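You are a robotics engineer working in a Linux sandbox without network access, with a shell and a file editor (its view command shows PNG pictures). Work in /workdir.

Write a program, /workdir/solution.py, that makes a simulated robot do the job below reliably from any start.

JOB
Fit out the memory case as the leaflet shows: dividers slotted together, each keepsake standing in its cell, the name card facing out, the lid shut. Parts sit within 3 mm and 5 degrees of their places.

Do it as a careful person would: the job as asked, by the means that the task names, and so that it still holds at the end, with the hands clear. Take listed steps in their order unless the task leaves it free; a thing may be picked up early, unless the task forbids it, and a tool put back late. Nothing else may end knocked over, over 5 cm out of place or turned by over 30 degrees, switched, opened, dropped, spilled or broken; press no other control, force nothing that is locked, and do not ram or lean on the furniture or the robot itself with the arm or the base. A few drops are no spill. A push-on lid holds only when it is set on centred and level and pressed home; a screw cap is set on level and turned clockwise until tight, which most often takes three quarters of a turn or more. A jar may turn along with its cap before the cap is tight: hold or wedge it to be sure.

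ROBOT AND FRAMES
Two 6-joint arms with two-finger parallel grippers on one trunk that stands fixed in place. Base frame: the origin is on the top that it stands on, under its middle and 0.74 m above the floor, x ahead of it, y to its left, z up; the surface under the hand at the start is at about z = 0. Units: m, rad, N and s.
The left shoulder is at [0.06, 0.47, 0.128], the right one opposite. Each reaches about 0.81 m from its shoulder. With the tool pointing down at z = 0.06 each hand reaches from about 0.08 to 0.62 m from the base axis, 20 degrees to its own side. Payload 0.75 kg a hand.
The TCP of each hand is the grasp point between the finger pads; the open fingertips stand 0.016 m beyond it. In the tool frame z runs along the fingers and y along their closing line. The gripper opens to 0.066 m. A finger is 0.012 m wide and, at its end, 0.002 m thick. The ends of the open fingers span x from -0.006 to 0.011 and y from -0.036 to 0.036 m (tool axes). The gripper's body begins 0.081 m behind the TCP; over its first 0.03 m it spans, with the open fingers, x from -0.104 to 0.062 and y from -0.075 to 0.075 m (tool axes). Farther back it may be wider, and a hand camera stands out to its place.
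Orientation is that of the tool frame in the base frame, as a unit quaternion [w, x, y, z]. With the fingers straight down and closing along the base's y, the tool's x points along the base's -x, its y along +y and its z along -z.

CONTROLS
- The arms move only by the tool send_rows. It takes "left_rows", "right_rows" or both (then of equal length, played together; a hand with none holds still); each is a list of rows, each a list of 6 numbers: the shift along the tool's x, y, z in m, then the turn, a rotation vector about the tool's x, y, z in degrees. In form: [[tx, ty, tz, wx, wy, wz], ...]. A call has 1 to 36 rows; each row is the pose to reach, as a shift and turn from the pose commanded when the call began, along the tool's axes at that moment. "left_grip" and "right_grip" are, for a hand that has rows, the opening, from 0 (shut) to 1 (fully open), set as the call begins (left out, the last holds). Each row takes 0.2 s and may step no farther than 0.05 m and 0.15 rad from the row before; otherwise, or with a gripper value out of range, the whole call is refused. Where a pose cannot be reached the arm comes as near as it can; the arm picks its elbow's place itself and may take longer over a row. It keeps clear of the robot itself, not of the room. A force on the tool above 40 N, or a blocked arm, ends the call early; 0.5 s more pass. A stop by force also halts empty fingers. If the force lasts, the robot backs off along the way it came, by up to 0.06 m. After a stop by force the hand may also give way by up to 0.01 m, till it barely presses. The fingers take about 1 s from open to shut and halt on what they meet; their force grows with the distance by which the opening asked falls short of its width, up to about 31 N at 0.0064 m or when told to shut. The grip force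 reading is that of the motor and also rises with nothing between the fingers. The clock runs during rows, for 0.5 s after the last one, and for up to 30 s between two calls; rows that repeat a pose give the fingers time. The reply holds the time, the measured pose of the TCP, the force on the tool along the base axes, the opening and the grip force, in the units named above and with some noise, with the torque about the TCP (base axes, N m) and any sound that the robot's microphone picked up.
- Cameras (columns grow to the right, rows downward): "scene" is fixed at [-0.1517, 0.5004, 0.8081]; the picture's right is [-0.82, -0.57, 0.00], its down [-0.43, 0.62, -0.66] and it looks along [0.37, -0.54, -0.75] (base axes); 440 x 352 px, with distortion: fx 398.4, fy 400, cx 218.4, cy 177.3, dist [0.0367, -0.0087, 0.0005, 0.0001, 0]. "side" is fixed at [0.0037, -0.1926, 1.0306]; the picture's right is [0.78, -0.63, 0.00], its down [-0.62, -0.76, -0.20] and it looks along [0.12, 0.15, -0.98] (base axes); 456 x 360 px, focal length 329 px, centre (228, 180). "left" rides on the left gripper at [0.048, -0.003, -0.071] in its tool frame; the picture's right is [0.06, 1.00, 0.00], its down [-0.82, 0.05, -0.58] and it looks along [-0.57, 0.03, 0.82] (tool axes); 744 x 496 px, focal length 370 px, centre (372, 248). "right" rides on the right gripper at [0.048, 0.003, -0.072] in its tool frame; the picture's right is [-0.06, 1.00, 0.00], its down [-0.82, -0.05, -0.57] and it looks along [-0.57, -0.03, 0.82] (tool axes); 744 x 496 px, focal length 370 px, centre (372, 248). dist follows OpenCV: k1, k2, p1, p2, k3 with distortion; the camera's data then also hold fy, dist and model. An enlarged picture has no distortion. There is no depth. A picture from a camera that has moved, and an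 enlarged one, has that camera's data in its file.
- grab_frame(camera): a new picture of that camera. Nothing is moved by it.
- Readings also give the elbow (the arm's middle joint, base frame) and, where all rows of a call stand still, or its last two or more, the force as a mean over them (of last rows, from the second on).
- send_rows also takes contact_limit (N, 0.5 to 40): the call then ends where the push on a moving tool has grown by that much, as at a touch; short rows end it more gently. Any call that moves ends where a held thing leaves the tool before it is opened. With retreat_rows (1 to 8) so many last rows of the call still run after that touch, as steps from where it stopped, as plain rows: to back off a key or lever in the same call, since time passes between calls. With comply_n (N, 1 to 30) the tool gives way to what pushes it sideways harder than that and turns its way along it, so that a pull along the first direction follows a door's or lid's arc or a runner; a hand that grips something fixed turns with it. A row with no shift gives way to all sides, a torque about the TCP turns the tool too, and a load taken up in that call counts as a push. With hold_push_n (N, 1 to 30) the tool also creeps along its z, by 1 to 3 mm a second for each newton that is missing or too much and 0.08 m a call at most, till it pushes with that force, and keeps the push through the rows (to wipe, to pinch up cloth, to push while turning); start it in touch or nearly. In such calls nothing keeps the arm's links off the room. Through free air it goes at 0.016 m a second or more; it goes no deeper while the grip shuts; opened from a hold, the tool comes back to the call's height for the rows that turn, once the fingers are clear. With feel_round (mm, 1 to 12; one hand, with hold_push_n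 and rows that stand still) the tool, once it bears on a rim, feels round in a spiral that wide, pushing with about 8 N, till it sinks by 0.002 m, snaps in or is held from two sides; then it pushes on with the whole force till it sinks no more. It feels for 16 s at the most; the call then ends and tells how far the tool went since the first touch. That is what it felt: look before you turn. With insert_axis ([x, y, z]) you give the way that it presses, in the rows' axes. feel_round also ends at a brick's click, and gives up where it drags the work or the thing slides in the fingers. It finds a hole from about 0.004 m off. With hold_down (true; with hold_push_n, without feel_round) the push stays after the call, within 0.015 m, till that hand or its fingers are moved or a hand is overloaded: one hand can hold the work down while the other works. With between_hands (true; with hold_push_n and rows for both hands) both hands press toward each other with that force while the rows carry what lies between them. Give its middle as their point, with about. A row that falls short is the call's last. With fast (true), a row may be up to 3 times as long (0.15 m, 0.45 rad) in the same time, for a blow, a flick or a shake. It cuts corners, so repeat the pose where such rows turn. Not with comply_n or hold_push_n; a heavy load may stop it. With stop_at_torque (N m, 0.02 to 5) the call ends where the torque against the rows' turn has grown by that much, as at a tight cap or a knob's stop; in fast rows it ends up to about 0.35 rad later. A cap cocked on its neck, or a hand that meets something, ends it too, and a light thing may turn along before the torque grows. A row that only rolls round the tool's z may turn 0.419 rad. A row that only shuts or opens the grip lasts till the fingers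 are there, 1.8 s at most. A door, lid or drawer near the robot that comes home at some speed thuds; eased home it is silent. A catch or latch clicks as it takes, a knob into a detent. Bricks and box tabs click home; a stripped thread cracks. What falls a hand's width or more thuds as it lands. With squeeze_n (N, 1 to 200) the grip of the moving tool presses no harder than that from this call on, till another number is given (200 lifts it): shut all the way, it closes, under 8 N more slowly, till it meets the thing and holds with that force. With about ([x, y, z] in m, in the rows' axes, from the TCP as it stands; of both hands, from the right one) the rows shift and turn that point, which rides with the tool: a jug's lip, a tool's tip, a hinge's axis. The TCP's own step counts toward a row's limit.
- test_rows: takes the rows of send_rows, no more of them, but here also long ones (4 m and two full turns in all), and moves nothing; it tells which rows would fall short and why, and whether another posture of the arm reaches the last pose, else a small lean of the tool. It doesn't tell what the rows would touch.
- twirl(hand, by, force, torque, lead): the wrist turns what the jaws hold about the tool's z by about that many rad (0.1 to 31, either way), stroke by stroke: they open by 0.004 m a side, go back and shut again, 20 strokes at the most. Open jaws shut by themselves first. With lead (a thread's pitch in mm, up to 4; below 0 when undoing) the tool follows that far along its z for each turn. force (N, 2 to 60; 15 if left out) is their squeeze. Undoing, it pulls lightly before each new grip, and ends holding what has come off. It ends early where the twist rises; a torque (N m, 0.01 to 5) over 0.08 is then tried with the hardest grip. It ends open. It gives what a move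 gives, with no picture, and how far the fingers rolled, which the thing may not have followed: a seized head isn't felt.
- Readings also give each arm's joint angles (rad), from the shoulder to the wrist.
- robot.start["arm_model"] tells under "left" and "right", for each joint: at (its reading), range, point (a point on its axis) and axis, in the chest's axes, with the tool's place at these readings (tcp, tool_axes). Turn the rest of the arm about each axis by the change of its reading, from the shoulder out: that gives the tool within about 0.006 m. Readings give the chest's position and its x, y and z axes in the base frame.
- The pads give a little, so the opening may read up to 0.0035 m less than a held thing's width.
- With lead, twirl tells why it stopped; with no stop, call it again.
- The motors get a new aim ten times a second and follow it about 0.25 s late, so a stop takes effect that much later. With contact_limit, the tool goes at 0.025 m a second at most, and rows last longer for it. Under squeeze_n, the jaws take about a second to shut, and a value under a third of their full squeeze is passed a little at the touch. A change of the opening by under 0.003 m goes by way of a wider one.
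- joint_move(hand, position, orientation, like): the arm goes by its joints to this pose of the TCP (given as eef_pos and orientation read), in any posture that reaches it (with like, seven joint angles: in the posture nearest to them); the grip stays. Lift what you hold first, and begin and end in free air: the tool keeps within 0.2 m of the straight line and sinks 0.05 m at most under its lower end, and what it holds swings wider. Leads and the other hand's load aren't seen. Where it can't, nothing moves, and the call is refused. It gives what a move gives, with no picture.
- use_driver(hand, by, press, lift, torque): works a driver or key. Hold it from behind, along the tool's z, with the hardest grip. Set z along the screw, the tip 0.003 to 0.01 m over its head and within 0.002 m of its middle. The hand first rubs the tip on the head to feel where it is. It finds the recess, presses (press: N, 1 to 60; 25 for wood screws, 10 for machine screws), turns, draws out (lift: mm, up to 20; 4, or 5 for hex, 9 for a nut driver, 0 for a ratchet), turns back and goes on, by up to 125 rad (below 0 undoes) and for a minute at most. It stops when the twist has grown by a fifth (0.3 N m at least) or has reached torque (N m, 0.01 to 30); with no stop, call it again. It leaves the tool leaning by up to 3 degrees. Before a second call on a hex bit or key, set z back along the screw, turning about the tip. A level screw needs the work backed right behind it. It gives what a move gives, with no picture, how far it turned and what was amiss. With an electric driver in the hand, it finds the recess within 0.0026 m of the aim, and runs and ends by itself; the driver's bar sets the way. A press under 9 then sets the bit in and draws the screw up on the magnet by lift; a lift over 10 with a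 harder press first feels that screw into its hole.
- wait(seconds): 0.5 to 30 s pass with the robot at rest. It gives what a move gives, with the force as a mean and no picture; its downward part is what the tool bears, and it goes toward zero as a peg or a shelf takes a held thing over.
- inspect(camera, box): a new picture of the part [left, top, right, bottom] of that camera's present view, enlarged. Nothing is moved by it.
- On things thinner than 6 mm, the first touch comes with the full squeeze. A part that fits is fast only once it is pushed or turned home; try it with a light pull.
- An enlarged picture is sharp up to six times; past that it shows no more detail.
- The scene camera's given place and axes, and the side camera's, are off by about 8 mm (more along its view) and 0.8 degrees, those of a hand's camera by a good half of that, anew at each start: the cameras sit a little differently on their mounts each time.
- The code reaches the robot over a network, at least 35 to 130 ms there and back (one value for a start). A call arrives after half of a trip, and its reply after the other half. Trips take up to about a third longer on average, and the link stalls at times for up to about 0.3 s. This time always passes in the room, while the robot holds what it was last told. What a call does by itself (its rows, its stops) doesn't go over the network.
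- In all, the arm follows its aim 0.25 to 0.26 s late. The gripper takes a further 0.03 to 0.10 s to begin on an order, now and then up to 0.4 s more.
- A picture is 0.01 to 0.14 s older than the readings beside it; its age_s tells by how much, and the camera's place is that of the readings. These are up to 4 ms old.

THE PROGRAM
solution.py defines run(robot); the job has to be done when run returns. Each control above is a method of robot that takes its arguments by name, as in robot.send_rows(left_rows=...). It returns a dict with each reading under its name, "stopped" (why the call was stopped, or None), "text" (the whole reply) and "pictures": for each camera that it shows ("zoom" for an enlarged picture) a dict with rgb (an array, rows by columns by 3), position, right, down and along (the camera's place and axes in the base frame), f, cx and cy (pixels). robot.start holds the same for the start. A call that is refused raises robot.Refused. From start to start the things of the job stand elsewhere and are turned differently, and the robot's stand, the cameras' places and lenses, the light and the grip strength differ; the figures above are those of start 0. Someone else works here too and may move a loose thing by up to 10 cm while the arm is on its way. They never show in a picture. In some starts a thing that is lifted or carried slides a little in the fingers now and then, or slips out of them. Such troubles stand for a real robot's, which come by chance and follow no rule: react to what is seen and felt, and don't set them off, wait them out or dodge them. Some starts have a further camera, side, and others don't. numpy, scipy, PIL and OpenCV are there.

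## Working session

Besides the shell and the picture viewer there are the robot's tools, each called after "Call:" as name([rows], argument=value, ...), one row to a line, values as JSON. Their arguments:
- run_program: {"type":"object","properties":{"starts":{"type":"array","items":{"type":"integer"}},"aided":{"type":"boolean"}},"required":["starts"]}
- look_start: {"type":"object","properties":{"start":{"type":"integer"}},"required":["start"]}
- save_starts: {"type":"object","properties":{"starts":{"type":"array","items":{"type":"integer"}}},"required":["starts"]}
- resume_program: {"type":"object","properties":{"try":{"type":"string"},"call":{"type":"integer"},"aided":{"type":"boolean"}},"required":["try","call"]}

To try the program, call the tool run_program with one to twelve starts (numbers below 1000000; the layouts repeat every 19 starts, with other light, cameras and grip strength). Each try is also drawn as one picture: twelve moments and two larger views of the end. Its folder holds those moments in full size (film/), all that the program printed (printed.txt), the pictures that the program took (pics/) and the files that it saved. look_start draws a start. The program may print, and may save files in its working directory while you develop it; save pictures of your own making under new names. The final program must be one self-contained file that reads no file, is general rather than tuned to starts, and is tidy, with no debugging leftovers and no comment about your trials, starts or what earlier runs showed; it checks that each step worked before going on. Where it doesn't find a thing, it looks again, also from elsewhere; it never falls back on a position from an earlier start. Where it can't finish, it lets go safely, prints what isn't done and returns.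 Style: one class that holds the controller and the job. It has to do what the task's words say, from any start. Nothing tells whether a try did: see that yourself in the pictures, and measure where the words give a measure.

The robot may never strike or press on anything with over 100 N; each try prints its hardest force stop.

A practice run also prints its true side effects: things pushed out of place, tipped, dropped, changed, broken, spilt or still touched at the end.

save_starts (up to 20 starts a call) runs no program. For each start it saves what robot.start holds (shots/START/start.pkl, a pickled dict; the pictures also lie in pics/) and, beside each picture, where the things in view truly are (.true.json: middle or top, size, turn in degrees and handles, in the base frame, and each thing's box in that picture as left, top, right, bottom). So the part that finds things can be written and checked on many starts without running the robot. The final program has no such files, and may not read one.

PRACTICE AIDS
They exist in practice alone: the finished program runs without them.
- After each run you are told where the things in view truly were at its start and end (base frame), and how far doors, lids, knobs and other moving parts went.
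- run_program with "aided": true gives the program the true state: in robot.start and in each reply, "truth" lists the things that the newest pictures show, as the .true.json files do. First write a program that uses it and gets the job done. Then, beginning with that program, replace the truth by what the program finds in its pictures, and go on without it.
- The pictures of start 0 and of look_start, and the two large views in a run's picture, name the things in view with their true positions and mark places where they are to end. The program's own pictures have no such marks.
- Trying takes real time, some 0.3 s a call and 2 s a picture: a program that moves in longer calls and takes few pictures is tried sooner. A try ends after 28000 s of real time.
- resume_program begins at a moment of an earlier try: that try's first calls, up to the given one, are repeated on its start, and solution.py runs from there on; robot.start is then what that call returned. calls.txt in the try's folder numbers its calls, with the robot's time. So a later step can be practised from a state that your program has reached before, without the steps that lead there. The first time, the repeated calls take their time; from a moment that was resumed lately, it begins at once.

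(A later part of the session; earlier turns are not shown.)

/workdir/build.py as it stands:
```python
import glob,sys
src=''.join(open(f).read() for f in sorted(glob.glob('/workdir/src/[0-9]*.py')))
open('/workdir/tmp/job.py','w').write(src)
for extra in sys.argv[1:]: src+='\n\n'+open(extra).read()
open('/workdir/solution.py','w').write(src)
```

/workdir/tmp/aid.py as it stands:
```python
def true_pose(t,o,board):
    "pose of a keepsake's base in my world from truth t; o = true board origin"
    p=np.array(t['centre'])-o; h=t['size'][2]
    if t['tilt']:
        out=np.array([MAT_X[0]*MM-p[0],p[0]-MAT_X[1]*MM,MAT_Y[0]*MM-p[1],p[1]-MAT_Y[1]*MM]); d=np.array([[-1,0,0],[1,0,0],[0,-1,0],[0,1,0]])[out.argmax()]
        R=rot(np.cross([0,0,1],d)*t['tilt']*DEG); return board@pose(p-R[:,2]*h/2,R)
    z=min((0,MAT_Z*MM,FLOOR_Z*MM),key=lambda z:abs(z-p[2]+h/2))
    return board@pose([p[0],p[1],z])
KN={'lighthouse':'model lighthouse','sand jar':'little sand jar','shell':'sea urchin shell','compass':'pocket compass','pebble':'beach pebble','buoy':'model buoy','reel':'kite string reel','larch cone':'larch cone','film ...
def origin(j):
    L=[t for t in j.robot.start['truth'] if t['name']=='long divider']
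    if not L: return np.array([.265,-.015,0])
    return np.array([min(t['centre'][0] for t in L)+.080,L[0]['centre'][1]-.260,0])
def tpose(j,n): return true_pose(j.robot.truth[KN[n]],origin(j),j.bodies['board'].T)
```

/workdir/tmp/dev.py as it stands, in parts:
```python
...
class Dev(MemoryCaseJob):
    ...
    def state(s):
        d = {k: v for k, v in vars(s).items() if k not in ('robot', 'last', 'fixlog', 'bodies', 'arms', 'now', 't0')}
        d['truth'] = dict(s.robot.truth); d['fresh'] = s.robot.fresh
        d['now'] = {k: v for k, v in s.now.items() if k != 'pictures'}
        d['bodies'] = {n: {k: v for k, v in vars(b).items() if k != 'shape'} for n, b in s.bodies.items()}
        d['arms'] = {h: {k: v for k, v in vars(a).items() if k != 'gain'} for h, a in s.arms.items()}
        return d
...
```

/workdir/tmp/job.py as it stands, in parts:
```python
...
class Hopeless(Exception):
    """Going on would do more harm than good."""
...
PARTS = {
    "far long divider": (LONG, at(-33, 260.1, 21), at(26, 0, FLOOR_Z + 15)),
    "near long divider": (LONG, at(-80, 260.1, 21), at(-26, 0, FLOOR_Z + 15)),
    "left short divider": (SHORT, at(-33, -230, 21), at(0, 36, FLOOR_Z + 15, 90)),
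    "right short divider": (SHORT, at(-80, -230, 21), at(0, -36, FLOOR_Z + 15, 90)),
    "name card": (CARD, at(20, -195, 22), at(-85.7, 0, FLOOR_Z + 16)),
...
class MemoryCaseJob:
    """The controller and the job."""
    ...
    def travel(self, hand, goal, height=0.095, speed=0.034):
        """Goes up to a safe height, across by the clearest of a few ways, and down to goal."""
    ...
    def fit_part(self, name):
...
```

Call:
run_program(starts=[6003,101,102,103,104,105,106,107,108,109,110,111])

```text
start 6003: the program ran to its end; ended at 945 s after 553 calls; force stops 0; side effects: none; picture: runs/030_start6003/film.png
truly, at the start (base frame, m): long divider middle [0.135, 0.245, 0.021], turned -90.0 degrees; short divider middle [0.135, -0.245, 0.021], turned -90.0 degrees; long divider middle [0.182, 0.245, 0.021], turned -90.0 degrees; short divider middle [0.182, -0.245, 0.021], turned -90.0 degrees; model lighthouse middle [0.089, 0.011, 0.019], turned 39.0 degrees; little sand jar middle [0.481, -0.291, 0.016], turned -20.0 degrees; sea urchin shell middle [0.359, -0.052, 0.017], turned 22.0 degrees; pocket compass middle [0.31, -0.171, 0.013], turned -147.0 degrees; beach pebble middle [0.335, -0.265, 0.016], turned -60.0 degrees; model buoy middle [0.384, -0.109, 0.021], turned -154.0 degrees; kite string reel middle [0.415, -0.381, 0.016], turned 14.0 degrees; larch cone middle [0.043, -0.194, 0.016], turned 129.0 degrees; green-topped film tub middle [0.37, 0.076, 0.021], turned 44.0 degrees; glazed lid middle [0.308, 0.25, 0.021], turned -90.0 degrees; seaside name card middle [0.235, -0.21, 0.022], turned -90.0 degrees; memory case leaflet middle [0.53, -0.014, 0.133], turned -88.0 degrees
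truly, at the end (base frame, m): long divider middle [0.188, -0.015, 0.026], turned -90.0 degrees; short divider middle [0.214, -0.051, 0.026], turned -179.0 degrees; long divider middle [0.24, -0.015, 0.026], turned -90.0 degrees; short divider middle [0.214, 0.021, 0.026], turned -179.0 degrees; model lighthouse middle [0.268, 0.058, 0.027], turned -172.0 degrees; little sand jar middle [0.265, -0.015, 0.027], turned 24.0 degrees; sea urchin shell middle [0.266, -0.087, 0.022], turned -38.0 degrees; pocket compass middle [0.215, 0.056, 0.018], turned 138.0 degrees; beach pebble middle [0.215, -0.014, 0.021], turned -90.0 degrees; model buoy middle [0.214, -0.087, 0.026], turned 161.0 degrees; kite string reel middle [0.162, 0.057, 0.024], turned 10.0 degrees; larch cone middle [0.164, -0.016, 0.027], turned 39.0 degrees; green-topped film tub middle [0.162, -0.087, 0.026], turned 104.0 degrees; glazed lid middle [0.214, -0.015, 0.059], turned -90.0 degrees; seaside name card middle [0.129, -0.014, 0.028], turned -91.0 degrees; pink twine spool middle [0.575, -0.55, 0.025], turned 90.0 degrees
Mishap: the right hand has no clear way.
Mishap: the right hand has no clear way.
Mishap: the right hand has no clear way.
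Mishap: the right hand has no clear way.
Mishap: the right hand has no clear way.
Mishap: the right hand has no clear way.
Stopped: too many mishaps with the lid. Not done: sand jar, pebble, lid.

start 101: the program ran to its end; ended at 407 s after 175 calls; force stops 0; side effects: none; picture: runs/030_start101/film.png
truly, at the start (base frame, m): long divider middle [0.185, 0.245, 0.021], turned -90.0 degrees; short divider middle [0.185, -0.245, 0.021], turned -90.0 degrees; long divider middle [0.232, 0.245, 0.021], turned -90.0 degrees; short divider middle [0.232, -0.245, 0.021], turned -90.0 degrees; model lighthouse middle [0.458, -0.087, 0.02], turned 98.0 degrees; little sand jar middle [0.104, -0.289, 0.016], turned 155.0 degrees; sea urchin shell middle [0.323, -0.198, 0.017], turned 173.0 degrees; pocket compass middle [0.457, -0.254, 0.011], turned -86.0 degrees; beach pebble middle [0.138, -0.21, 0.012], turned -131.0 degrees; model buoy middle [0.399, -0.353, 0.021], turned -122.0 degrees; kite string reel middle [0.226, -0.365, 0.019], turned -35.0 degrees; larch cone middle [0.505, -0.355, 0.016], turned -170.0 degrees; green-topped film tub middle [0.342, 0.176, 0.021], turned -14.0 degrees; glazed lid middle [0.42, 0.328, 0.02], turned -14.0 degrees; seaside name card middle [0.285, -0.21, 0.022], turned -90.0 degrees; memory case middle [0.262, -0.015, 0.028], turned -90.0 degrees
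truly, at the end (base frame, m): long divider middle [0.24, -0.019, 0.026], turned -90.0 degrees; short divider middle [0.186, -0.248, 0.021], turned -90.0 degrees; long divider middle [0.292, -0.02, 0.026], turned -90.0 degrees; short divider middle [0.233, -0.248, 0.021], turned -90.0 degrees; model lighthouse middle [0.458, -0.089, 0.02], turned 99.0 degrees; little sand jar middle [0.104, -0.289, 0.016], turned 155.0 degrees; sea urchin shell middle [0.324, -0.201, 0.017], turned 173.0 degrees; pocket compass middle [0.458, -0.257, 0.011], turned -85.0 degrees; beach pebble middle [0.138, -0.211, 0.012], turned -135.0 degrees; model buoy middle [0.4, -0.356, 0.021], turned -122.0 degrees; kite string reel middle [0.227, -0.369, 0.019], turned -35.0 degrees; larch cone middle [0.505, -0.355, 0.016], turned -170.0 degrees; green-topped film tub middle [0.342, 0.173, 0.021], turned -14.0 degrees; glazed lid middle [0.42, 0.326, 0.02], turned -14.0 degrees; seaside name card middle [0.286, -0.213, 0.022], turned -90.0 degrees; folded cream baby top middle [0.403, 0.736, 0.034], turned -89.0 degrees
Mishap: the right hand has no clear way.
Mishap: the right hand has no clear way.
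Mishap: the near long divider is not between the fingers.
Mishap: the near long divider is not between the fingers.
Mishap: the near long divider cannot be taken.
Mishap: the near long divider is not between the fingers.
Stopped: too many mishaps with the near long divider. Not done: near long divider, left short divider, right short divider, lighthouse, sand jar, shell, compass, pebble, buoy, reel, larch cone, film tub, name card, lid.

start 102: the program ran to its end; ended at 1434 s after 379 calls; force stops 0; side effects: none; picture: runs/030_start102/film.png
truly, at the start (base frame, m): long divider middle [0.185, 0.245, 0.021], turned -90.0 degrees; short divider middle [0.185, -0.245, 0.021], turned -90.0 degrees; long divider middle [0.232, 0.245, 0.021], turned -90.0 degrees; short divider middle [0.232, -0.245, 0.021], turned -90.0 degrees; model lighthouse middle [0.386, -0.43, 0.016], turned 8.0 degrees; little sand jar middle [0.112, -0.116, 0.016], turned 43.0 degrees; sea urchin shell middle [0.449, -0.218, 0.017], turned -69.0 degrees; pocket compass middle [0.231, -0.361, 0.013], turned -173.0 degrees; beach pebble middle [0.412, -0.056, 0.016], turned -110.0 degrees; model buoy middle [0.394, -0.251, 0.021], turned 164.0 degrees; kite string reel middle [0.534, -0.284, 0.013], turned 58.0 degrees; larch cone middle [0.449, -0.281, 0.022], turned 77.0 degrees; green-topped film tub middle [0.412, 0.012, 0.021], turned 50.0 degrees; glazed lid middle [0.358, 0.25, 0.021], turned -90.0 degrees; seaside name card middle [0.285, -0.21, 0.022], turned -90.0 degrees; memory case middle [0.262, -0.015, 0.028], turned -90.0 degrees
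truly, at the end (base frame, m): long divider middle [0.239, -0.015, 0.026], turned -90.0 degrees; short divider middle [0.265, -0.05, 0.026], turned -180.0 degrees; long divider middle [0.291, -0.015, 0.026], turned -90.0 degrees; short divider middle [0.265, 0.021, 0.026], turned 180.0 degrees; model lighthouse middle [0.318, 0.058, 0.027], turned 9.0 degrees; little sand jar middle [0.316, -0.014, 0.027], turned -32.0 degrees; sea urchin shell middle [0.316, -0.086, 0.022], turned -129.0 degrees; pocket compass middle [0.266, 0.057, 0.018], turned 157.0 degrees; beach pebble middle [0.266, -0.015, 0.021], turned -155.0 degrees; model buoy middle [0.267, -0.086, 0.026], turned 134.0 degrees; kite string reel middle [0.21, 0.05, 0.026], turned 175.0 degrees; larch cone middle [0.449, -0.281, 0.022], turned 77.0 degrees; green-topped film tub middle [0.412, 0.012, 0.021], turned 50.0 degrees; glazed lid middle [0.358, 0.25, 0.021], turned -90.0 degrees; seaside name card middle [0.285, -0.21, 0.022], turned -90.0 degrees; folded cream baby top middle [0.403, 0.736, 0.034], turned -89.0 degrees
Mishap: the reel cannot be taken.
Mishap: the reel cannot be taken.
Mishap: the reel cannot be taken.
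Mishap: the reel cannot be taken.
Mishap: the reel cannot be taken.
Mishap: the reel cannot be taken.
Stopped: too many mishaps with the reel. Not done: reel, larch cone, film tub, name card, lid.

start 103: the program ran to its end; ended at 806 s after 510 calls; force stops 0; side effects: none; picture: runs/030_start103/film.png
truly, at the start (base frame, m): long divider middle [0.185, 0.245, 0.021], turned -90.0 degrees; short divider middle [0.185, -0.245, 0.021], turned -90.0 degrees; long divider middle [0.232, 0.245, 0.021], turned -90.0 degrees; short divider middle [0.232, -0.245, 0.021], turned -90.0 degrees; model lighthouse middle [0.142, -0.292, 0.019], turned -172.0 degrees; little sand jar middle [0.503, -0.321, 0.016], turned 9.0 degrees; sea urchin shell middle [0.388, 0.07, 0.017], turned 16.0 degrees; pocket compass middle [0.275, -0.354, 0.013], turned 98.0 degrees; beach pebble middle [0.119, 0.053, 0.01], turned 15.0 degrees; model buoy middle [0.391, -0.186, 0.021], turned 88.0 degrees; kite string reel middle [0.41, -0.246, 0.019], turned 14.0 degrees; larch cone middle [0.406, -0.373, 0.022], turned 125.0 degrees; green-topped film tub middle [0.438, -0.038, 0.021], turned 0.0 degrees; glazed lid middle [0.358, 0.25, 0.021], turned -90.0 degrees; seaside name card middle [0.285, -0.21, 0.022], turned -90.0 degrees; memory case middle [0.262, -0.015, 0.028], turned -90.0 degrees
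truly, at the end (base frame, m): long divider middle [0.238, -0.015, 0.026], turned -90.0 degrees; short divider middle [0.264, -0.051, 0.026], turned -180.0 degrees; long divider middle [0.291, -0.015, 0.026], turned -90.0 degrees; short divider middle [0.264, 0.021, 0.026], turned -180.0 degrees; model lighthouse middle [0.317, 0.056, 0.027], turned -51.0 degrees; little sand jar middle [0.315, -0.016, 0.027], turned -5.0 degrees; sea urchin shell middle [0.316, -0.087, 0.022], turned -9.0 degrees; pocket compass middle [0.265, 0.055, 0.018], turned 67.0 degrees; beach pebble middle [0.265, -0.015, 0.021], turned -30.0 degrees; model buoy middle [0.264, -0.088, 0.026], turned 43.0 degrees; kite string reel middle [0.212, 0.057, 0.024], turned -16.0 degrees; larch cone middle [0.213, -0.016, 0.027], turned 110.0 degrees; green-topped film tub middle [0.212, -0.088, 0.026], turned -103.0 degrees; glazed lid middle [0.266, -0.016, 0.059], turned -90.0 degrees; seaside name card middle [0.18, -0.016, 0.028], turned -90.0 degrees; folded cream baby top middle [0.403, 0.736, 0.034], turned -89.0 degrees

start 104: the program ran to its end; ended at 725 s after 470 calls; force stops 0; side effects: none; picture: runs/030_start104/film.png
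truly, at the start (base frame, m): long divider middle [0.185, 0.245, 0.021], turned -90.0 degrees; short divider middle [0.185, -0.245, 0.021], turned -90.0 degrees; long divider middle [0.232, 0.245, 0.021], turned -90.0 degrees; short divider middle [0.232, -0.245, 0.021], turned -90.0 degrees; model lighthouse middle [0.109, -0.157, 0.016], turned 142.0 degrees; little sand jar middle [0.426, -0.36, 0.022], turned 109.0 degrees; sea urchin shell middle [0.436, 0.085, 0.017], turned 58.0 degrees; pocket compass middle [0.252, -0.388, 0.013], turned 154.0 degrees; beach pebble middle [0.408, -0.278, 0.016], turned -43.0 degrees; model buoy middle [0.357, -0.171, 0.021], turned 18.0 degrees; kite string reel middle [0.417, -0.03, 0.019], turned 68.0 degrees; larch cone middle [0.102, -0.032, 0.016], turned 165.0 degrees; green-topped film tub middle [0.116, 0.096, 0.015], turned -68.0 degrees; glazed lid middle [0.37, 0.348, 0.021], turned 96.0 degrees; seaside name card middle [0.285, -0.21, 0.022], turned -90.0 degrees; memory case middle [0.262, -0.015, 0.028], turned -90.0 degrees
truly, at the end (base frame, m): long divider middle [0.238, -0.015, 0.026], turned -90.0 degrees; short divider middle [0.264, -0.051, 0.026], turned -178.0 degrees; long divider middle [0.29, -0.015, 0.026], turned -90.0 degrees; short divider middle [0.264, 0.021, 0.026], turned -179.0 degrees; model lighthouse middle [0.316, 0.058, 0.027], turned 67.0 degrees; little sand jar middle [0.316, -0.015, 0.027], turned 92.0 degrees; sea urchin shell middle [0.317, -0.087, 0.022], turned 102.0 degrees; pocket compass middle [0.265, 0.056, 0.018], turned 121.0 degrees; beach pebble middle [0.264, -0.016, 0.021], turned -73.0 degrees; model buoy middle [0.265, -0.088, 0.026], turned -42.0 degrees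; kite string reel middle [0.212, 0.057, 0.024], turned 27.0 degrees; larch cone middle [0.212, -0.015, 0.027], turned -135.0 degrees; green-topped film tub middle [0.212, -0.088, 0.026], turned -158.0 degrees; glazed lid middle [0.266, -0.015, 0.059], turned 90.0 degrees; seaside name card middle [0.179, -0.015, 0.028], turned -91.0 degrees; folded cream baby top middle [0.402, 0.736, 0.034], turned -89.0 degrees

start 105: the program ran to its end; ended at 1089 s after 635 calls; force stops 0; side effects: none; picture: runs/030_start105/film.png
truly, at the start (base frame, m): long divider middle [0.185, 0.245, 0.021], turned -90.0 degrees; short divider middle [0.185, -0.245, 0.021], turned -90.0 degrees; long divider middle [0.232, 0.245, 0.021], turned -90.0 degrees; short divider middle [0.232, -0.245, 0.021], turned -90.0 degrees; model lighthouse middle [0.432, -0.151, 0.022], turned 27.0 degrees; little sand jar middle [0.343, -0.29, 0.022], turned 25.0 degrees; sea urchin shell middle [0.412, 0.08, 0.017], turned 170.0 degrees; pocket compass middle [0.444, -0.215, 0.013], turned 34.0 degrees; beach pebble middle [0.442, -0.079, 0.016], turned 129.0 degrees; model buoy middle [0.138, -0.251, 0.017], turned -144.0 degrees; kite string reel middle [0.514, -0.317, 0.013], turned 94.0 degrees; larch cone middle [0.065, -0.165, 0.016], turned -109.0 degrees; green-topped film tub middle [0.397, 0.03, 0.021], turned 177.0 degrees; glazed lid middle [0.369, 0.298, 0.021], turned 82.0 degrees; seaside name card middle [0.285, -0.21, 0.022], turned -90.0 degrees; memory case middle [0.262, -0.015, 0.028], turned -90.0 degrees
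truly, at the end (base frame, m): long divider middle [0.239, -0.013, 0.026], turned -90.0 degrees; short divider middle [0.264, -0.05, 0.026], turned 180.0 degrees; long divider middle [0.29, -0.014, 0.026], turned -90.0 degrees; short divider middle [0.265, 0.022, 0.026], turned 179.0 degrees; model lighthouse middle [0.318, 0.058, 0.027], turned -18.0 degrees; little sand jar middle [0.317, -0.013, 0.027], turned -9.0 degrees; sea urchin shell middle [0.315, -0.086, 0.022], turned 112.0 degrees; pocket compass middle [0.265, 0.058, 0.018], turned -27.0 degrees; beach pebble middle [0.264, -0.014, 0.021], turned 70.0 degrees; model buoy middle [0.264, -0.085, 0.026], turned -176.0 degrees; kite string reel middle [0.214, 0.058, 0.024], turned 81.0 degrees; larch cone middle [0.212, -0.013, 0.027], turned 161.0 degrees; green-topped film tub middle [0.213, -0.086, 0.026], turned -123.0 degrees; glazed lid middle [0.266, -0.013, 0.059], turned 90.0 degrees; seaside name card middle [0.18, -0.014, 0.028], turned -91.0 degrees; cream keepsake tray middle [0.402, 0.74, 0.013], turned -90.0 degrees
Mishap: the left hand cannot reach there.
Mishap: the far long divider is not seen in the hand.
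Mishap: the far long divider is not between the fingers.
Mishap: the far long divider is not between the fingers.
Mishap: the far long divider is not between the fingers.

start 106: the program ran to its end; ended at 689 s after 462 calls; force stops 0; side effects: none; picture: runs/030_start106/film.png
truly, at the start (base frame, m): long divider middle [0.235, 0.195, 0.021], turned -90.0 degrees; short divider middle [0.235, -0.295, 0.021], turned -90.0 degrees; long divider middle [0.282, 0.195, 0.021], turned -90.0 degrees; short divider middle [0.282, -0.295, 0.021], turned -90.0 degrees; model lighthouse middle [0.188, -0.299, 0.019], turned 6.0 degrees; little sand jar middle [0.309, -0.451, 0.019], turned -171.0 degrees; sea urchin shell middle [0.491, 0.021, 0.017], turned -69.0 degrees; pocket compass middle [0.232, -0.493, 0.007], turned 112.0 degrees; beach pebble middle [0.462, -0.106, 0.016], turned -110.0 degrees; model buoy middle [0.439, -0.327, 0.021], turned 55.0 degrees; kite string reel middle [0.164, -0.178, 0.013], turned -150.0 degrees; larch cone middle [0.174, -0.119, 0.016], turned -1.0 degrees; green-topped film tub middle [0.443, -0.18, 0.021], turned -144.0 degrees; glazed lid middle [0.408, 0.2, 0.021], turned -90.0 degrees; seaside name card middle [0.335, -0.26, 0.022], turned -90.0 degrees; memory case middle [0.312, -0.065, 0.028], turned -90.0 degrees
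truly, at the end (base frame, m): long divider middle [0.288, -0.064, 0.026], turned -90.0 degrees; short divider middle [0.315, -0.1, 0.026], turned -180.0 degrees; long divider middle [0.341, -0.064, 0.026], turned -90.0 degrees; short divider middle [0.314, -0.028, 0.026], turned -180.0 degrees; model lighthouse middle [0.367, 0.008, 0.027], turned -39.0 degrees; little sand jar middle [0.366, -0.062, 0.027], turned -171.0 degrees; sea urchin shell middle [0.367, -0.137, 0.022], turned -115.0 degrees; pocket compass middle [0.314, 0.007, 0.018], turned 113.0 degrees; beach pebble middle [0.315, -0.065, 0.021], turned -154.0 degrees; model buoy middle [0.316, -0.136, 0.026], turned 41.0 degrees; kite string reel middle [0.263, 0.008, 0.024], turned 135.0 degrees; larch cone middle [0.263, -0.063, 0.027], turned -45.0 degrees; green-topped film tub middle [0.262, -0.137, 0.026], turned -174.0 degrees; glazed lid middle [0.315, -0.065, 0.059], turned -90.0 degrees; seaside name card middle [0.229, -0.064, 0.028], turned -90.0 degrees; memory case middle [0.312, -0.064, 0.028], turned -90.0 degrees

start 107: the program ran to its end; ended at 795 s after 534 calls; force stops 0; side effects: none; picture: runs/030_start107/film.png
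truly, at the start (base frame, m): long divider middle [0.185, 0.245, 0.021], turned -90.0 degrees; short divider middle [0.185, -0.245, 0.021], turned -90.0 degrees; long divider middle [0.232, 0.245, 0.021], turned -90.0 degrees; short divider middle [0.232, -0.245, 0.021], turned -90.0 degrees; model lighthouse middle [0.245, -0.358, 0.022], turned 51.0 degrees; little sand jar middle [0.398, -0.286, 0.022], turned 175.0 degrees; sea urchin shell middle [0.12, 0.035, 0.011], turned 34.0 degrees; pocket compass middle [0.345, -0.383, 0.013], turned 24.0 degrees; beach pebble middle [0.335, -0.224, 0.016], turned -122.0 degrees; model buoy middle [0.306, -0.313, 0.021], turned 67.0 degrees; kite string reel middle [0.506, -0.298, 0.013], turned -129.0 degrees; larch cone middle [0.14, -0.244, 0.018], turned -92.0 degrees; green-topped film tub middle [0.408, -0.192, 0.021], turned 5.0 degrees; glazed lid middle [0.345, 0.308, 0.021], turned 92.0 degrees; seaside name card middle [0.285, -0.21, 0.022], turned -90.0 degrees; memory case middle [0.262, -0.015, 0.028], turned -90.0 degrees
truly, at the end (base frame, m): long divider middle [0.238, -0.016, 0.026], turned -90.0 degrees; short divider middle [0.264, -0.052, 0.026], turned -180.0 degrees; long divider middle [0.29, -0.016, 0.026], turned -90.0 degrees; short divider middle [0.264, 0.02, 0.026], turned 180.0 degrees; model lighthouse middle [0.318, 0.056, 0.027], turned 22.0 degrees; little sand jar middle [0.317, -0.016, 0.027], turned 146.0 degrees; sea urchin shell middle [0.316, -0.088, 0.022], turned -10.0 degrees; pocket compass middle [0.264, 0.055, 0.018], turned 9.0 degrees; beach pebble middle [0.264, -0.016, 0.021], turned -167.0 degrees; model buoy middle [0.265, -0.087, 0.026], turned 38.0 degrees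; kite string reel middle [0.211, 0.055, 0.024], turned -143.0 degrees; larch cone middle [0.213, -0.017, 0.027], turned -111.0 degrees; green-topped film tub middle [0.212, -0.088, 0.026], turned -25.0 degrees; glazed lid middle [0.265, -0.016, 0.059], turned 90.0 degrees; seaside name card middle [0.179, -0.016, 0.028], turned -90.0 degrees; green twine spool middle [0.615, 0.54, 0.025], turned 90.0 degrees

start 108: the program ran to its end; ended at 792 s after 501 calls; force stops 0; side effects: none; picture: runs/030_start108/film.png
truly, at the start (base frame, m): long divider middle [0.185, 0.245, 0.021], turned -90.0 degrees; short divider middle [0.185, -0.245, 0.021], turned -90.0 degrees; long divider middle [0.232, 0.245, 0.021], turned -90.0 degrees; short divider middle [0.232, -0.245, 0.021], turned -90.0 degrees; model lighthouse middle [0.1, -0.155, 0.016], turned 146.0 degrees; little sand jar middle [0.41, -0.052, 0.022], turned -98.0 degrees; sea urchin shell middle [0.401, -0.115, 0.017], turned 80.0 degrees; pocket compass middle [0.06, -0.254, 0.007], turned -20.0 degrees; beach pebble middle [0.411, -0.295, 0.016], turned -146.0 degrees; model buoy middle [0.403, -0.216, 0.021], turned 63.0 degrees; kite string reel middle [0.523, -0.246, 0.013], turned -115.0 degrees; larch cone middle [0.394, -0.4, 0.018], turned -81.0 degrees; green-topped film tub middle [0.109, -0.012, 0.015], turned 98.0 degrees; glazed lid middle [0.358, 0.25, 0.021], turned -90.0 degrees; seaside name card middle [0.285, -0.21, 0.022], turned -90.0 degrees; memory case middle [0.262, -0.015, 0.028], turned -90.0 degrees
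truly, at the end (base frame, m): long divider middle [0.239, -0.016, 0.026], turned -90.0 degrees; short divider middle [0.265, -0.052, 0.026], turned -179.0 degrees; long divider middle [0.291, -0.015, 0.026], turned -90.0 degrees; short divider middle [0.265, 0.02, 0.026], turned -179.0 degrees; model lighthouse middle [0.319, 0.057, 0.027], turned 56.0 degrees; little sand jar middle [0.316, -0.016, 0.027], turned -143.0 degrees; sea urchin shell middle [0.317, -0.087, 0.022], turned 34.0 degrees; pocket compass middle [0.266, 0.056, 0.018], turned -110.0 degrees; beach pebble middle [0.266, -0.015, 0.021], turned -176.0 degrees; model buoy middle [0.265, -0.087, 0.026], turned 33.0 degrees; kite string reel middle [0.214, 0.056, 0.024], turned -55.0 degrees; larch cone middle [0.213, -0.016, 0.027], turned -140.0 degrees; green-topped film tub middle [0.213, -0.087, 0.026], turned 68.0 degrees; glazed lid middle [0.266, -0.016, 0.059], turned -90.0 degrees; seaside name card middle [0.179, -0.015, 0.028], turned -90.0 degrees; folded cream baby top middle [0.403, 0.736, 0.034], turned -89.0 degrees

start 109: the program ran to its end; ended at 621 s after 416 calls; force stops 0; side effects: none; picture: runs/030_start109/film.png
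truly, at the start (base frame, m): long divider middle [0.185, 0.245, 0.021], turned -90.0 degrees; short divider middle [0.185, -0.245, 0.021], turned -90.0 degrees; long divider middle [0.232, 0.245, 0.021], turned -90.0 degrees; short divider middle [0.232, -0.245, 0.021], turned -90.0 degrees; model lighthouse middle [0.14, -0.246, 0.019], turned 94.0 degrees; little sand jar middle [0.152, -0.16, 0.022], turned 82.0 degrees; sea urchin shell middle [0.412, 0.08, 0.017], turned 170.0 degrees; pocket compass middle [0.28, -0.273, 0.013], turned 106.0 degrees; beach pebble middle [0.445, -0.066, 0.016], turned 158.0 degrees; model buoy middle [0.401, -0.311, 0.021], turned -144.0 degrees; kite string reel middle [0.22, -0.351, 0.019], turned -83.0 degrees; larch cone middle [0.381, -0.239, 0.022], turned 35.0 degrees; green-topped film tub middle [0.412, 0.012, 0.021], turned 50.0 degrees; glazed lid middle [0.358, 0.25, 0.021], turned -90.0 degrees; seaside name card middle [0.285, -0.21, 0.022], turned -90.0 degrees; memory case middle [0.262, -0.015, 0.028], turned -90.0 degrees
truly, at the end (base frame, m): long divider middle [0.239, -0.015, 0.026], turned -90.0 degrees; short divider middle [0.265, -0.051, 0.026], turned 180.0 degrees; long divider middle [0.291, -0.015, 0.026], turned -90.0 degrees; short divider middle [0.265, 0.021, 0.026], turned 180.0 degrees; model lighthouse middle [0.317, 0.057, 0.027], turned 35.0 degrees; little sand jar middle [0.317, -0.014, 0.027], turned 8.0 degrees; sea urchin shell middle [0.316, -0.088, 0.022], turned -147.0 degrees; pocket compass middle [0.265, 0.057, 0.018], turned 61.0 degrees; beach pebble middle [0.266, -0.015, 0.021], turned 113.0 degrees; model buoy middle [0.266, -0.087, 0.026], turned -174.0 degrees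; kite string reel middle [0.213, 0.056, 0.024], turned -113.0 degrees; larch cone middle [0.213, -0.015, 0.027], turned 5.0 degrees; green-topped film tub middle [0.213, -0.087, 0.026], turned 110.0 degrees; glazed lid middle [0.266, -0.016, 0.059], turned -90.0 degrees; seaside name card middle [0.18, -0.014, 0.028], turned -90.0 degrees; folded cream baby top middle [0.403, 0.736, 0.034], turned -89.0 degrees

start 110: the program ran to its end; ended at 720 s after 443 calls; force stops 0; side effects: none; picture: runs/030_start110/film.png
truly, at the start (base frame, m): long divider middle [0.185, 0.245, 0.021], turned -90.0 degrees; short divider middle [0.185, -0.245, 0.021], turned -90.0 degrees; long divider middle [0.232, 0.245, 0.021], turned -90.0 degrees; short divider middle [0.232, -0.245, 0.021], turned -90.0 degrees; model lighthouse middle [0.52, -0.257, 0.016], turned 127.0 degrees; little sand jar middle [0.139, 0.022, 0.019], turned 111.0 degrees; sea urchin shell middle [0.412, 0.08, 0.017], turned 170.0 degrees; pocket compass middle [0.41, -0.299, 0.013], turned 21.0 degrees; beach pebble middle [0.412, -0.056, 0.016], turned -110.0 degrees; model buoy middle [0.346, -0.388, 0.021], turned -22.0 degrees; kite string reel middle [0.304, -0.272, 0.019], turned 57.0 degrees; larch cone middle [0.101, -0.183, 0.016], turned 89.0 degrees; green-topped film tub middle [0.103, 0.095, 0.015], turned -165.0 degrees; glazed lid middle [0.336, 0.291, 0.021], turned -88.0 degrees; seaside name card middle [0.285, -0.21, 0.022], turned -90.0 degrees; memory case middle [0.262, -0.015, 0.028], turned -90.0 degrees
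truly, at the end (base frame, m): long divider middle [0.24, -0.014, 0.026], turned -90.0 degrees; short divider middle [0.265, -0.05, 0.026], turned 179.0 degrees; long divider middle [0.291, -0.015, 0.026], turned -90.0 degrees; short divider middle [0.266, 0.021, 0.026], turned 178.0 degrees; model lighthouse middle [0.317, 0.056, 0.027], turned 22.0 degrees; little sand jar middle [0.318, -0.014, 0.027], turned 67.0 degrees; sea urchin shell middle [0.317, -0.086, 0.022], turned -161.0 degrees; pocket compass middle [0.265, 0.056, 0.018], turned -9.0 degrees; beach pebble middle [0.265, -0.015, 0.021], turned -154.0 degrees; model buoy middle [0.266, -0.086, 0.026], turned -38.0 degrees; kite string reel middle [0.214, 0.058, 0.024], turned 27.0 degrees; larch cone middle [0.213, -0.014, 0.027], turned 14.0 degrees; green-topped film tub middle [0.214, -0.086, 0.026], turned 104.0 degrees; glazed lid middle [0.266, -0.015, 0.059], turned -90.0 degrees; seaside name card middle [0.18, -0.015, 0.028], turned -91.0 degrees; green twine spool middle [0.615, 0.54, 0.025], turned 90.0 degrees

start 111: the program ran to its end; ended at 666 s after 455 calls; force stops 0; side effects: none; picture: runs/030_start111/film.png
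truly, at the start (base frame, m): long divider middle [0.185, 0.195, 0.021], turned -90.0 degrees; short divider middle [0.185, -0.295, 0.021], turned -90.0 degrees; long divider middle [0.232, 0.195, 0.021], turned -90.0 degrees; short divider middle [0.232, -0.295, 0.021], turned -90.0 degrees; model lighthouse middle [0.315, -0.263, 0.022], turned -14.0 degrees; little sand jar middle [0.093, -0.217, 0.016], turned 30.0 degrees; sea urchin shell middle [0.42, 0.001, 0.017], turned -92.0 degrees; pocket compass middle [0.369, -0.418, 0.013], turned 149.0 degrees; beach pebble middle [0.438, -0.07, 0.016], turned -39.0 degrees; model buoy middle [0.285, -0.435, 0.021], turned -15.0 degrees; kite string reel middle [0.361, -0.338, 0.019], turned -105.0 degrees; larch cone middle [0.024, -0.307, 0.016], turned 148.0 degrees; green-topped film tub middle [0.516, -0.338, 0.015], turned 127.0 degrees; glazed lid middle [0.358, 0.2, 0.021], turned -90.0 degrees; seaside name card middle [0.285, -0.26, 0.022], turned -90.0 degrees; folded cream baby top middle [0.402, 0.686, 0.034], turned -89.0 degrees
truly, at the end (base frame, m): long divider middle [0.239, -0.065, 0.026], turned -90.0 degrees; short divider middle [0.265, -0.101, 0.026], turned -180.0 degrees; long divider middle [0.291, -0.065, 0.026], turned -90.0 degrees; short divider middle [0.265, -0.029, 0.026], turned 180.0 degrees; model lighthouse middle [0.317, 0.007, 0.027], turned -29.0 degrees; little sand jar middle [0.317, -0.065, 0.027], turned -45.0 degrees; sea urchin shell middle [0.318, -0.137, 0.022], turned -136.0 degrees; pocket compass middle [0.265, 0.006, 0.018], turned 135.0 degrees; beach pebble middle [0.266, -0.065, 0.021], turned -83.0 degrees; model buoy middle [0.266, -0.138, 0.026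], turned -30.0 degrees; kite string reel middle [0.213, 0.008, 0.024], turned -135.0 degrees; larch cone middle [0.212, -0.065, 0.027], turned 72.0 degrees; green-topped film tub middle [0.212, -0.136, 0.026], turned 171.0 degrees; glazed lid middle [0.266, -0.066, 0.059], turned -90.0 degrees; seaside name card middle [0.18, -0.065, 0.028], turned -90.0 degrees; folded cream baby top middle [0.402, 0.686, 0.034], turned -89.0 degrees
Mishap: the compass slipped out of the fingers.
```

```bash
cd /workdir && ls runs/030_start101 runs/030_start101/pics | head -20; sed -n 1,3p runs/030_start101/calls.txt | cut -c1-300; sed -n '60,125p' runs/030_start101/calls.txt | cut -c1-170; cat runs/030_start101/pics/$(ls runs/030_start101/pics | grep json | tail -1) | head -c 600
```

```text
runs/030_start101:
calls.txt
film
film.png
pics
printed.txt
solution.py

runs/030_start101/pics:
000_left.json
000_left.png
000_right.json
000_right.png
000_scene.json
000_scene.png
000_side.json
000_side.png
002_left.json
002_left.png
006_right.json
1 3.3 s send_rows
2 3.4 s grab_frame
3 11.5 s send_rows
60 116.2 s send_rows
61 118.2 s send_rows
62 118.3 s grab_frame
63 127.6 s send_rows
64 127.7 s grab_frame
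65 129.3 s send_rows
66 129.4 s grab_frame
67 131.4 s send_rows
68 132.7 s send_rows
69 133.5 s send_rows
70 134.6 s send_rows
71 135.8 s send_rows
72 137.3 s send_rows
73 139.7 s send_rows
74 140.5 s send_rows
75 141.6 s send_rows
76 143.2 s send_rows
77 144.7 s send_rows
78 148.6 s send_rows
79 150.6 s send_rows
80 155.7 s send_rows
81 155.8 s grab_frame
82 170.8 s send_rows
83 171.0 s grab_frame
84 172.5 s send_rows
85 173.4 s send_rows
86 174.3 s send_rows
87 174.4 s grab_frame
88 176.5 s send_rows
89 177.8 s send_rows
90 178.6 s send_rows
91 179.4 s send_rows
92 180.3 s send_rows
93 181.5 s send_rows
94 182.6 s send_rows
95 184.2 s send_rows
96 185.9 s send_rows
97 189.5 s send_rows
98 189.6 s grab_frame
99 199.3 s send_rows
100 199.4 s grab_frame
101 203.0 s send_rows
102 203.1 s grab_frame
103 204.5 s send_rows
104 204.7 s grab_frame
105 206.8 s send_rows
106 208.1 s send_rows
107 208.9 s send_rows
108 209.8 s send_rows
109 211.0 s send_rows
110 212.1 s send_rows
111 213.7 s send_rows
112 215.3 s send_rows
113 219.3 s send_rows
114 224.5 s send_rows
115 224.6 s grab_frame
116 230.9 s send_rows
117 231.1 s grab_frame
118 243.5 s send_rows
119 243.6 s grab_frame
120 253.0 s send_rows
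121 253.1 s grab_frame
122 254.6 s send_rows
123 255.5 s send_rows
124 255.6 s grab_frame
125 257.8 s send_rows
{"position": [0.2301, -0.0588, 0.1706], "right": [-0.993, 0.1169, 0.0166], "down": [0.1136, 0.9077, 0.404], "along": [0.0322, 0.403, -0.9146], "f": 369.7, "cx": 372.0, "cy": 248.0, "age_s": 0.044}
```

View /workdir/runs/030_start101/film.png

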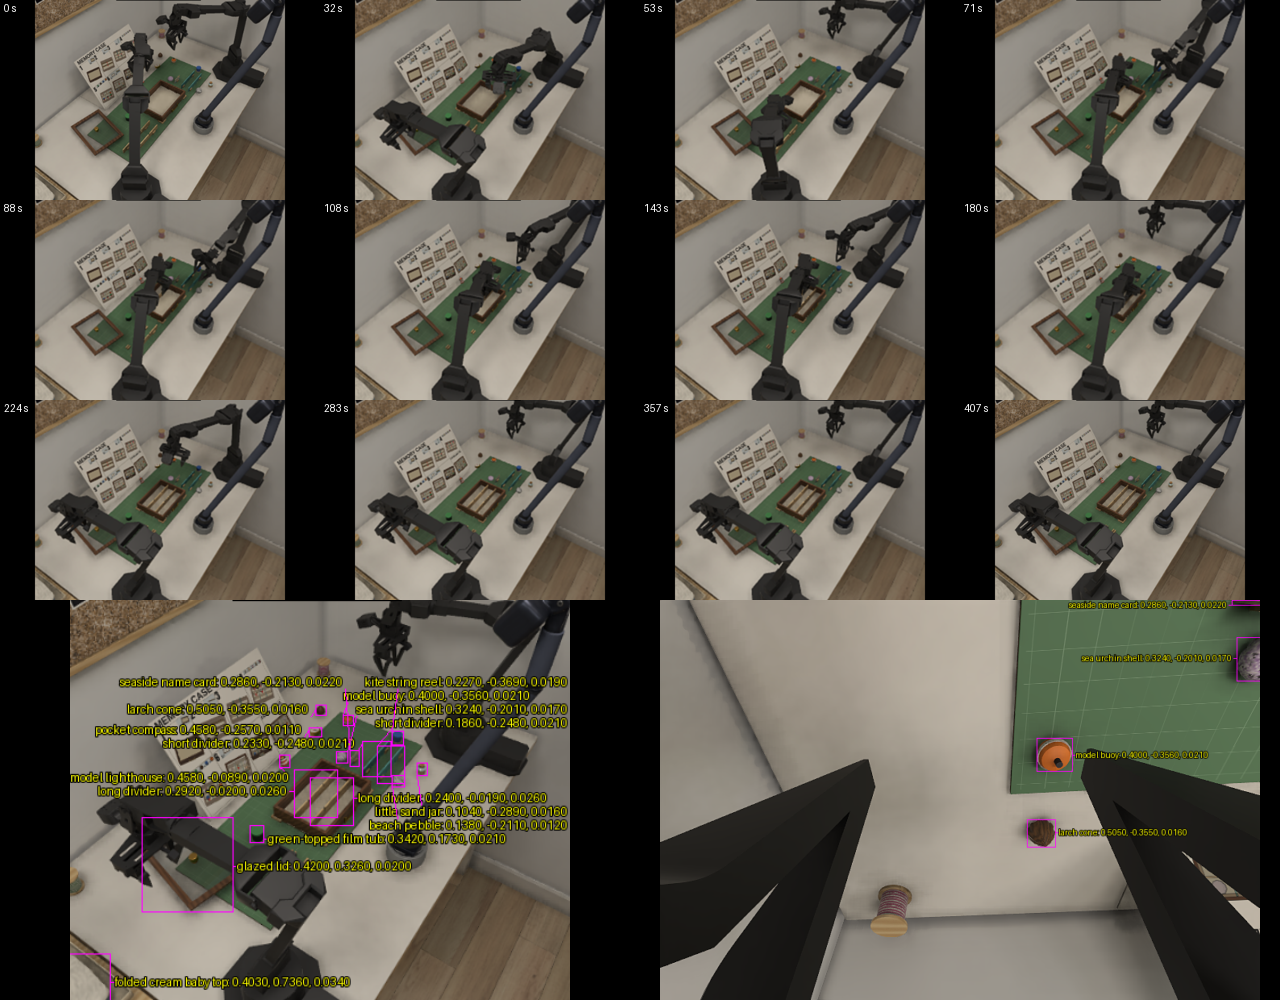

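```bash
cd /workdir && export OMP_NUM_THREADS=1 OPENBLAS_NUM_THREADS=1 && cat tmp/dev.py | head -50; cat > tmp/e10.py <<'E'
# stop at the first mishap and dump the state
import traceback
def _travel(j,hand,goal,*a,**k):
    now=j.now; st=j.state()
    try: return MemoryCaseJob.travel(j,hand,goal,*a,**k)
    except Trouble as t:
        print('TRAVEL FAILED',hand,t,'moved' if j.now is not now else 'not moved',goal[:3,3].round(3),'v',j.nv,j.now['text'][:200]); pickle.dump((st,hand,goal,a,k),open('travel.pkl','wb')); raise
def _step3(j,name):
    j.stage=name; print(name,'call',j.robot.n,'t',j.now['time'])
    if name not in list(PARTS)[:2]: raise Hopeless('enough')
    try: j.fit_part(name)
    except Trouble: print(traceback.format_exc()[-900:]); pickle.dump(j.state(),open('end.pkl','wb')); raise Hopeless('first mishap')
Dev.travel=_travel; Dev.do_step=_step3; Dev.let_go=lambda j:None
E
python3 build.py tmp/dev.py tmp/aid.py tmp/e7.py tmp/e10.py; ls runs/030_start102/pics | grep png | sed -n '95,112p' | tr '\n' ' '; ls runs/030_start6003/pics | grep png | tail -12 | tr '\n' ' '; tail -14 runs/030_start6003/calls.txt | tr '\n' ';'
```

```text
import pickle, os, time, traceback
np.set_printoptions(precision=2, suppress=True, linewidth=200)
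def mm(d): d = np.asarray(d); return np.r_[d[:3] * 1000, d[3:] / DEG].round(2)
def draw(v, label=''):
    im = np.clip(v.rgb[..., ::-1], 0, 255).astype(np.uint8).copy()
    cs, _ = cv2.findContours(v.hidden, cv2.RETR_LIST, cv2.CHAIN_APPROX_NONE); cv2.drawContours(im, cs, -1, (255, 0, 255), 1)
    S = getattr(v, 'samples', None)
    if S is not None:
        for p, t, ok in zip(S.uv, S.tangent, S.found):
            cv2.line(im, tuple((((p - t) + .5) * 16 - 8).astype(int)), tuple((((p + t) + .5) * 16 - 8).astype(int)), (0, 255, 0) if ok else (0, 0, 255), 1, cv2.LINE_AA, 4)
    for P, c in getattr(v, 'marks', []):
        cv2.polylines(im, [(np.asarray(P) * 16).astype(np.int32)], True, c, 1, cv2.LINE_AA, 4)
    im = np.ascontiguousarray(im[::-1, ::-1]) if v.camera in HANDS else im
    cv2.putText(im, label, (4, 14), 0, .5, (0, 255, 255), 1)
    return im
class Counter:
    def __init__(s, robot): s.r = robot; s.start = robot.start; s.truth = {t["name"]: t for t in robot.start.get("truth", [])}; s.fresh = set(); s.n = 0; s.Refused = robot.Refused; s.log = []
    def __getattr__(s, k):
        def f(**a):
            s.n += 1; r = getattr(s.r, k)(**a)
            if k == 'send_rows' and (r['stopped'] or 'out of reach' in r['text']):
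                print(f'   [call {s.n} ended early: {r["stopped"]}', *[l for l in r['text'].split('\n') if 'reach' in l], ']')
            snd = [l for l in r['text'].split('\n') if 'sound' in l.lower() or 'heard' in l.lower()]
            if snd: print(f'   [call {s.n}]', snd)
            if r.get('pictures') and 'truth' in r: s.truth.update({t['name']: t for t in r['truth']}); s.fresh = {t['name'] for t in r['truth']}
            s.log.append((s.n, k, a, {x: y for x, y in r.items() if x != 'pictures'}))
            return r
        return f
class Dev(MemoryCaseJob):
    nv = 0; last = None
    def __init__(s, robot):
        super().__init__(Counter(robot)); s.t0 = time.time(); s.fixlog = []
    def flush(s):
        v = s.last
        if v is None: return
        cv2.imwrite(f'v{v.number:03d}.jpg', draw(v, f'{v.number} {v.camera} call {v.call} {getattr(s, "stage", "")}'), [1, 92])
        s.last = None
    def hand_view(s, hand, picture):
        s.flush(); v = super().hand_view(hand, picture); s.nv += 1; v.number = s.nv; v.call = s.robot.n; s.last = v
        d = dict(vars(v)); d['rgb'] = cv2.imencode('.png', v.rgb.astype(np.uint8))[1]; d['hidden'] = cv2.imencode('.png', v.hidden)[1]; d['fingers'] = cv2.imencode('.png', v.fingers)[1]
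        pickle.dump((d, s.state()), open(f'v{v.number:03d}.pkl', 'wb'))
        return v
    def learn(s, hand, q, error, cov):
        s.fixlog.append((hand, q, error, cov, s.misreading(hand, q, True), s.arms[hand].aim, s.nv, s.arms[hand].held)); super().learn(hand, q, error, cov)
    def state(s):
        d = {k: v for k, v in vars(s).items() if k not in ('robot', 'last', 'fixlog', 'bodies', 'arms', 'now', 't0')}
        d['truth'] = dict(s.robot.truth); d['fresh'] = s.robot.fresh
        d['now'] = {k: v for k, v in s.now.items() if k != 'pictures'}
        d['bodies'] = {n: {k: v for k, v in vars(b).items() if k != 'shape'} for n, b in s.bodies.items()}
        d['arms'] = {h: {k: v for k, v in vars(a).items() if k != 'gain'} for h, a in s.arms.items()}
364_left.png 366_left.png 369_left.png 371_left.png 375_left.png 377_left.png 379_left.png 382_left.png 384_left.png 387_left.png 389_left.png 392_left.png 394_left.png 397_left.png 399_left.png 401_left.png 403_left.png 406_left.png 513_right.png 517_left.png 521_left.png 536_left.png 539_left.png 543_left.png 559_right.png 563_left.png 567_left.png 582_right.png 586_left.png 590_left.png 540 925.8 s send_rows;541 926.6 s send_rows;542 927.4 s send_rows;543 928.2 s send_rows;544 929.4 s send_rows;545 930.4 s send_rows;546 931.3 s send_rows;547 933.5 s send_rows;548 934.5 s send_rows;549 936.4 s send_rows;550 938.0 s send_rows;551 939.2 s send_rows;552 942.9 s send_rows;553 944.7 s send_rows;
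```

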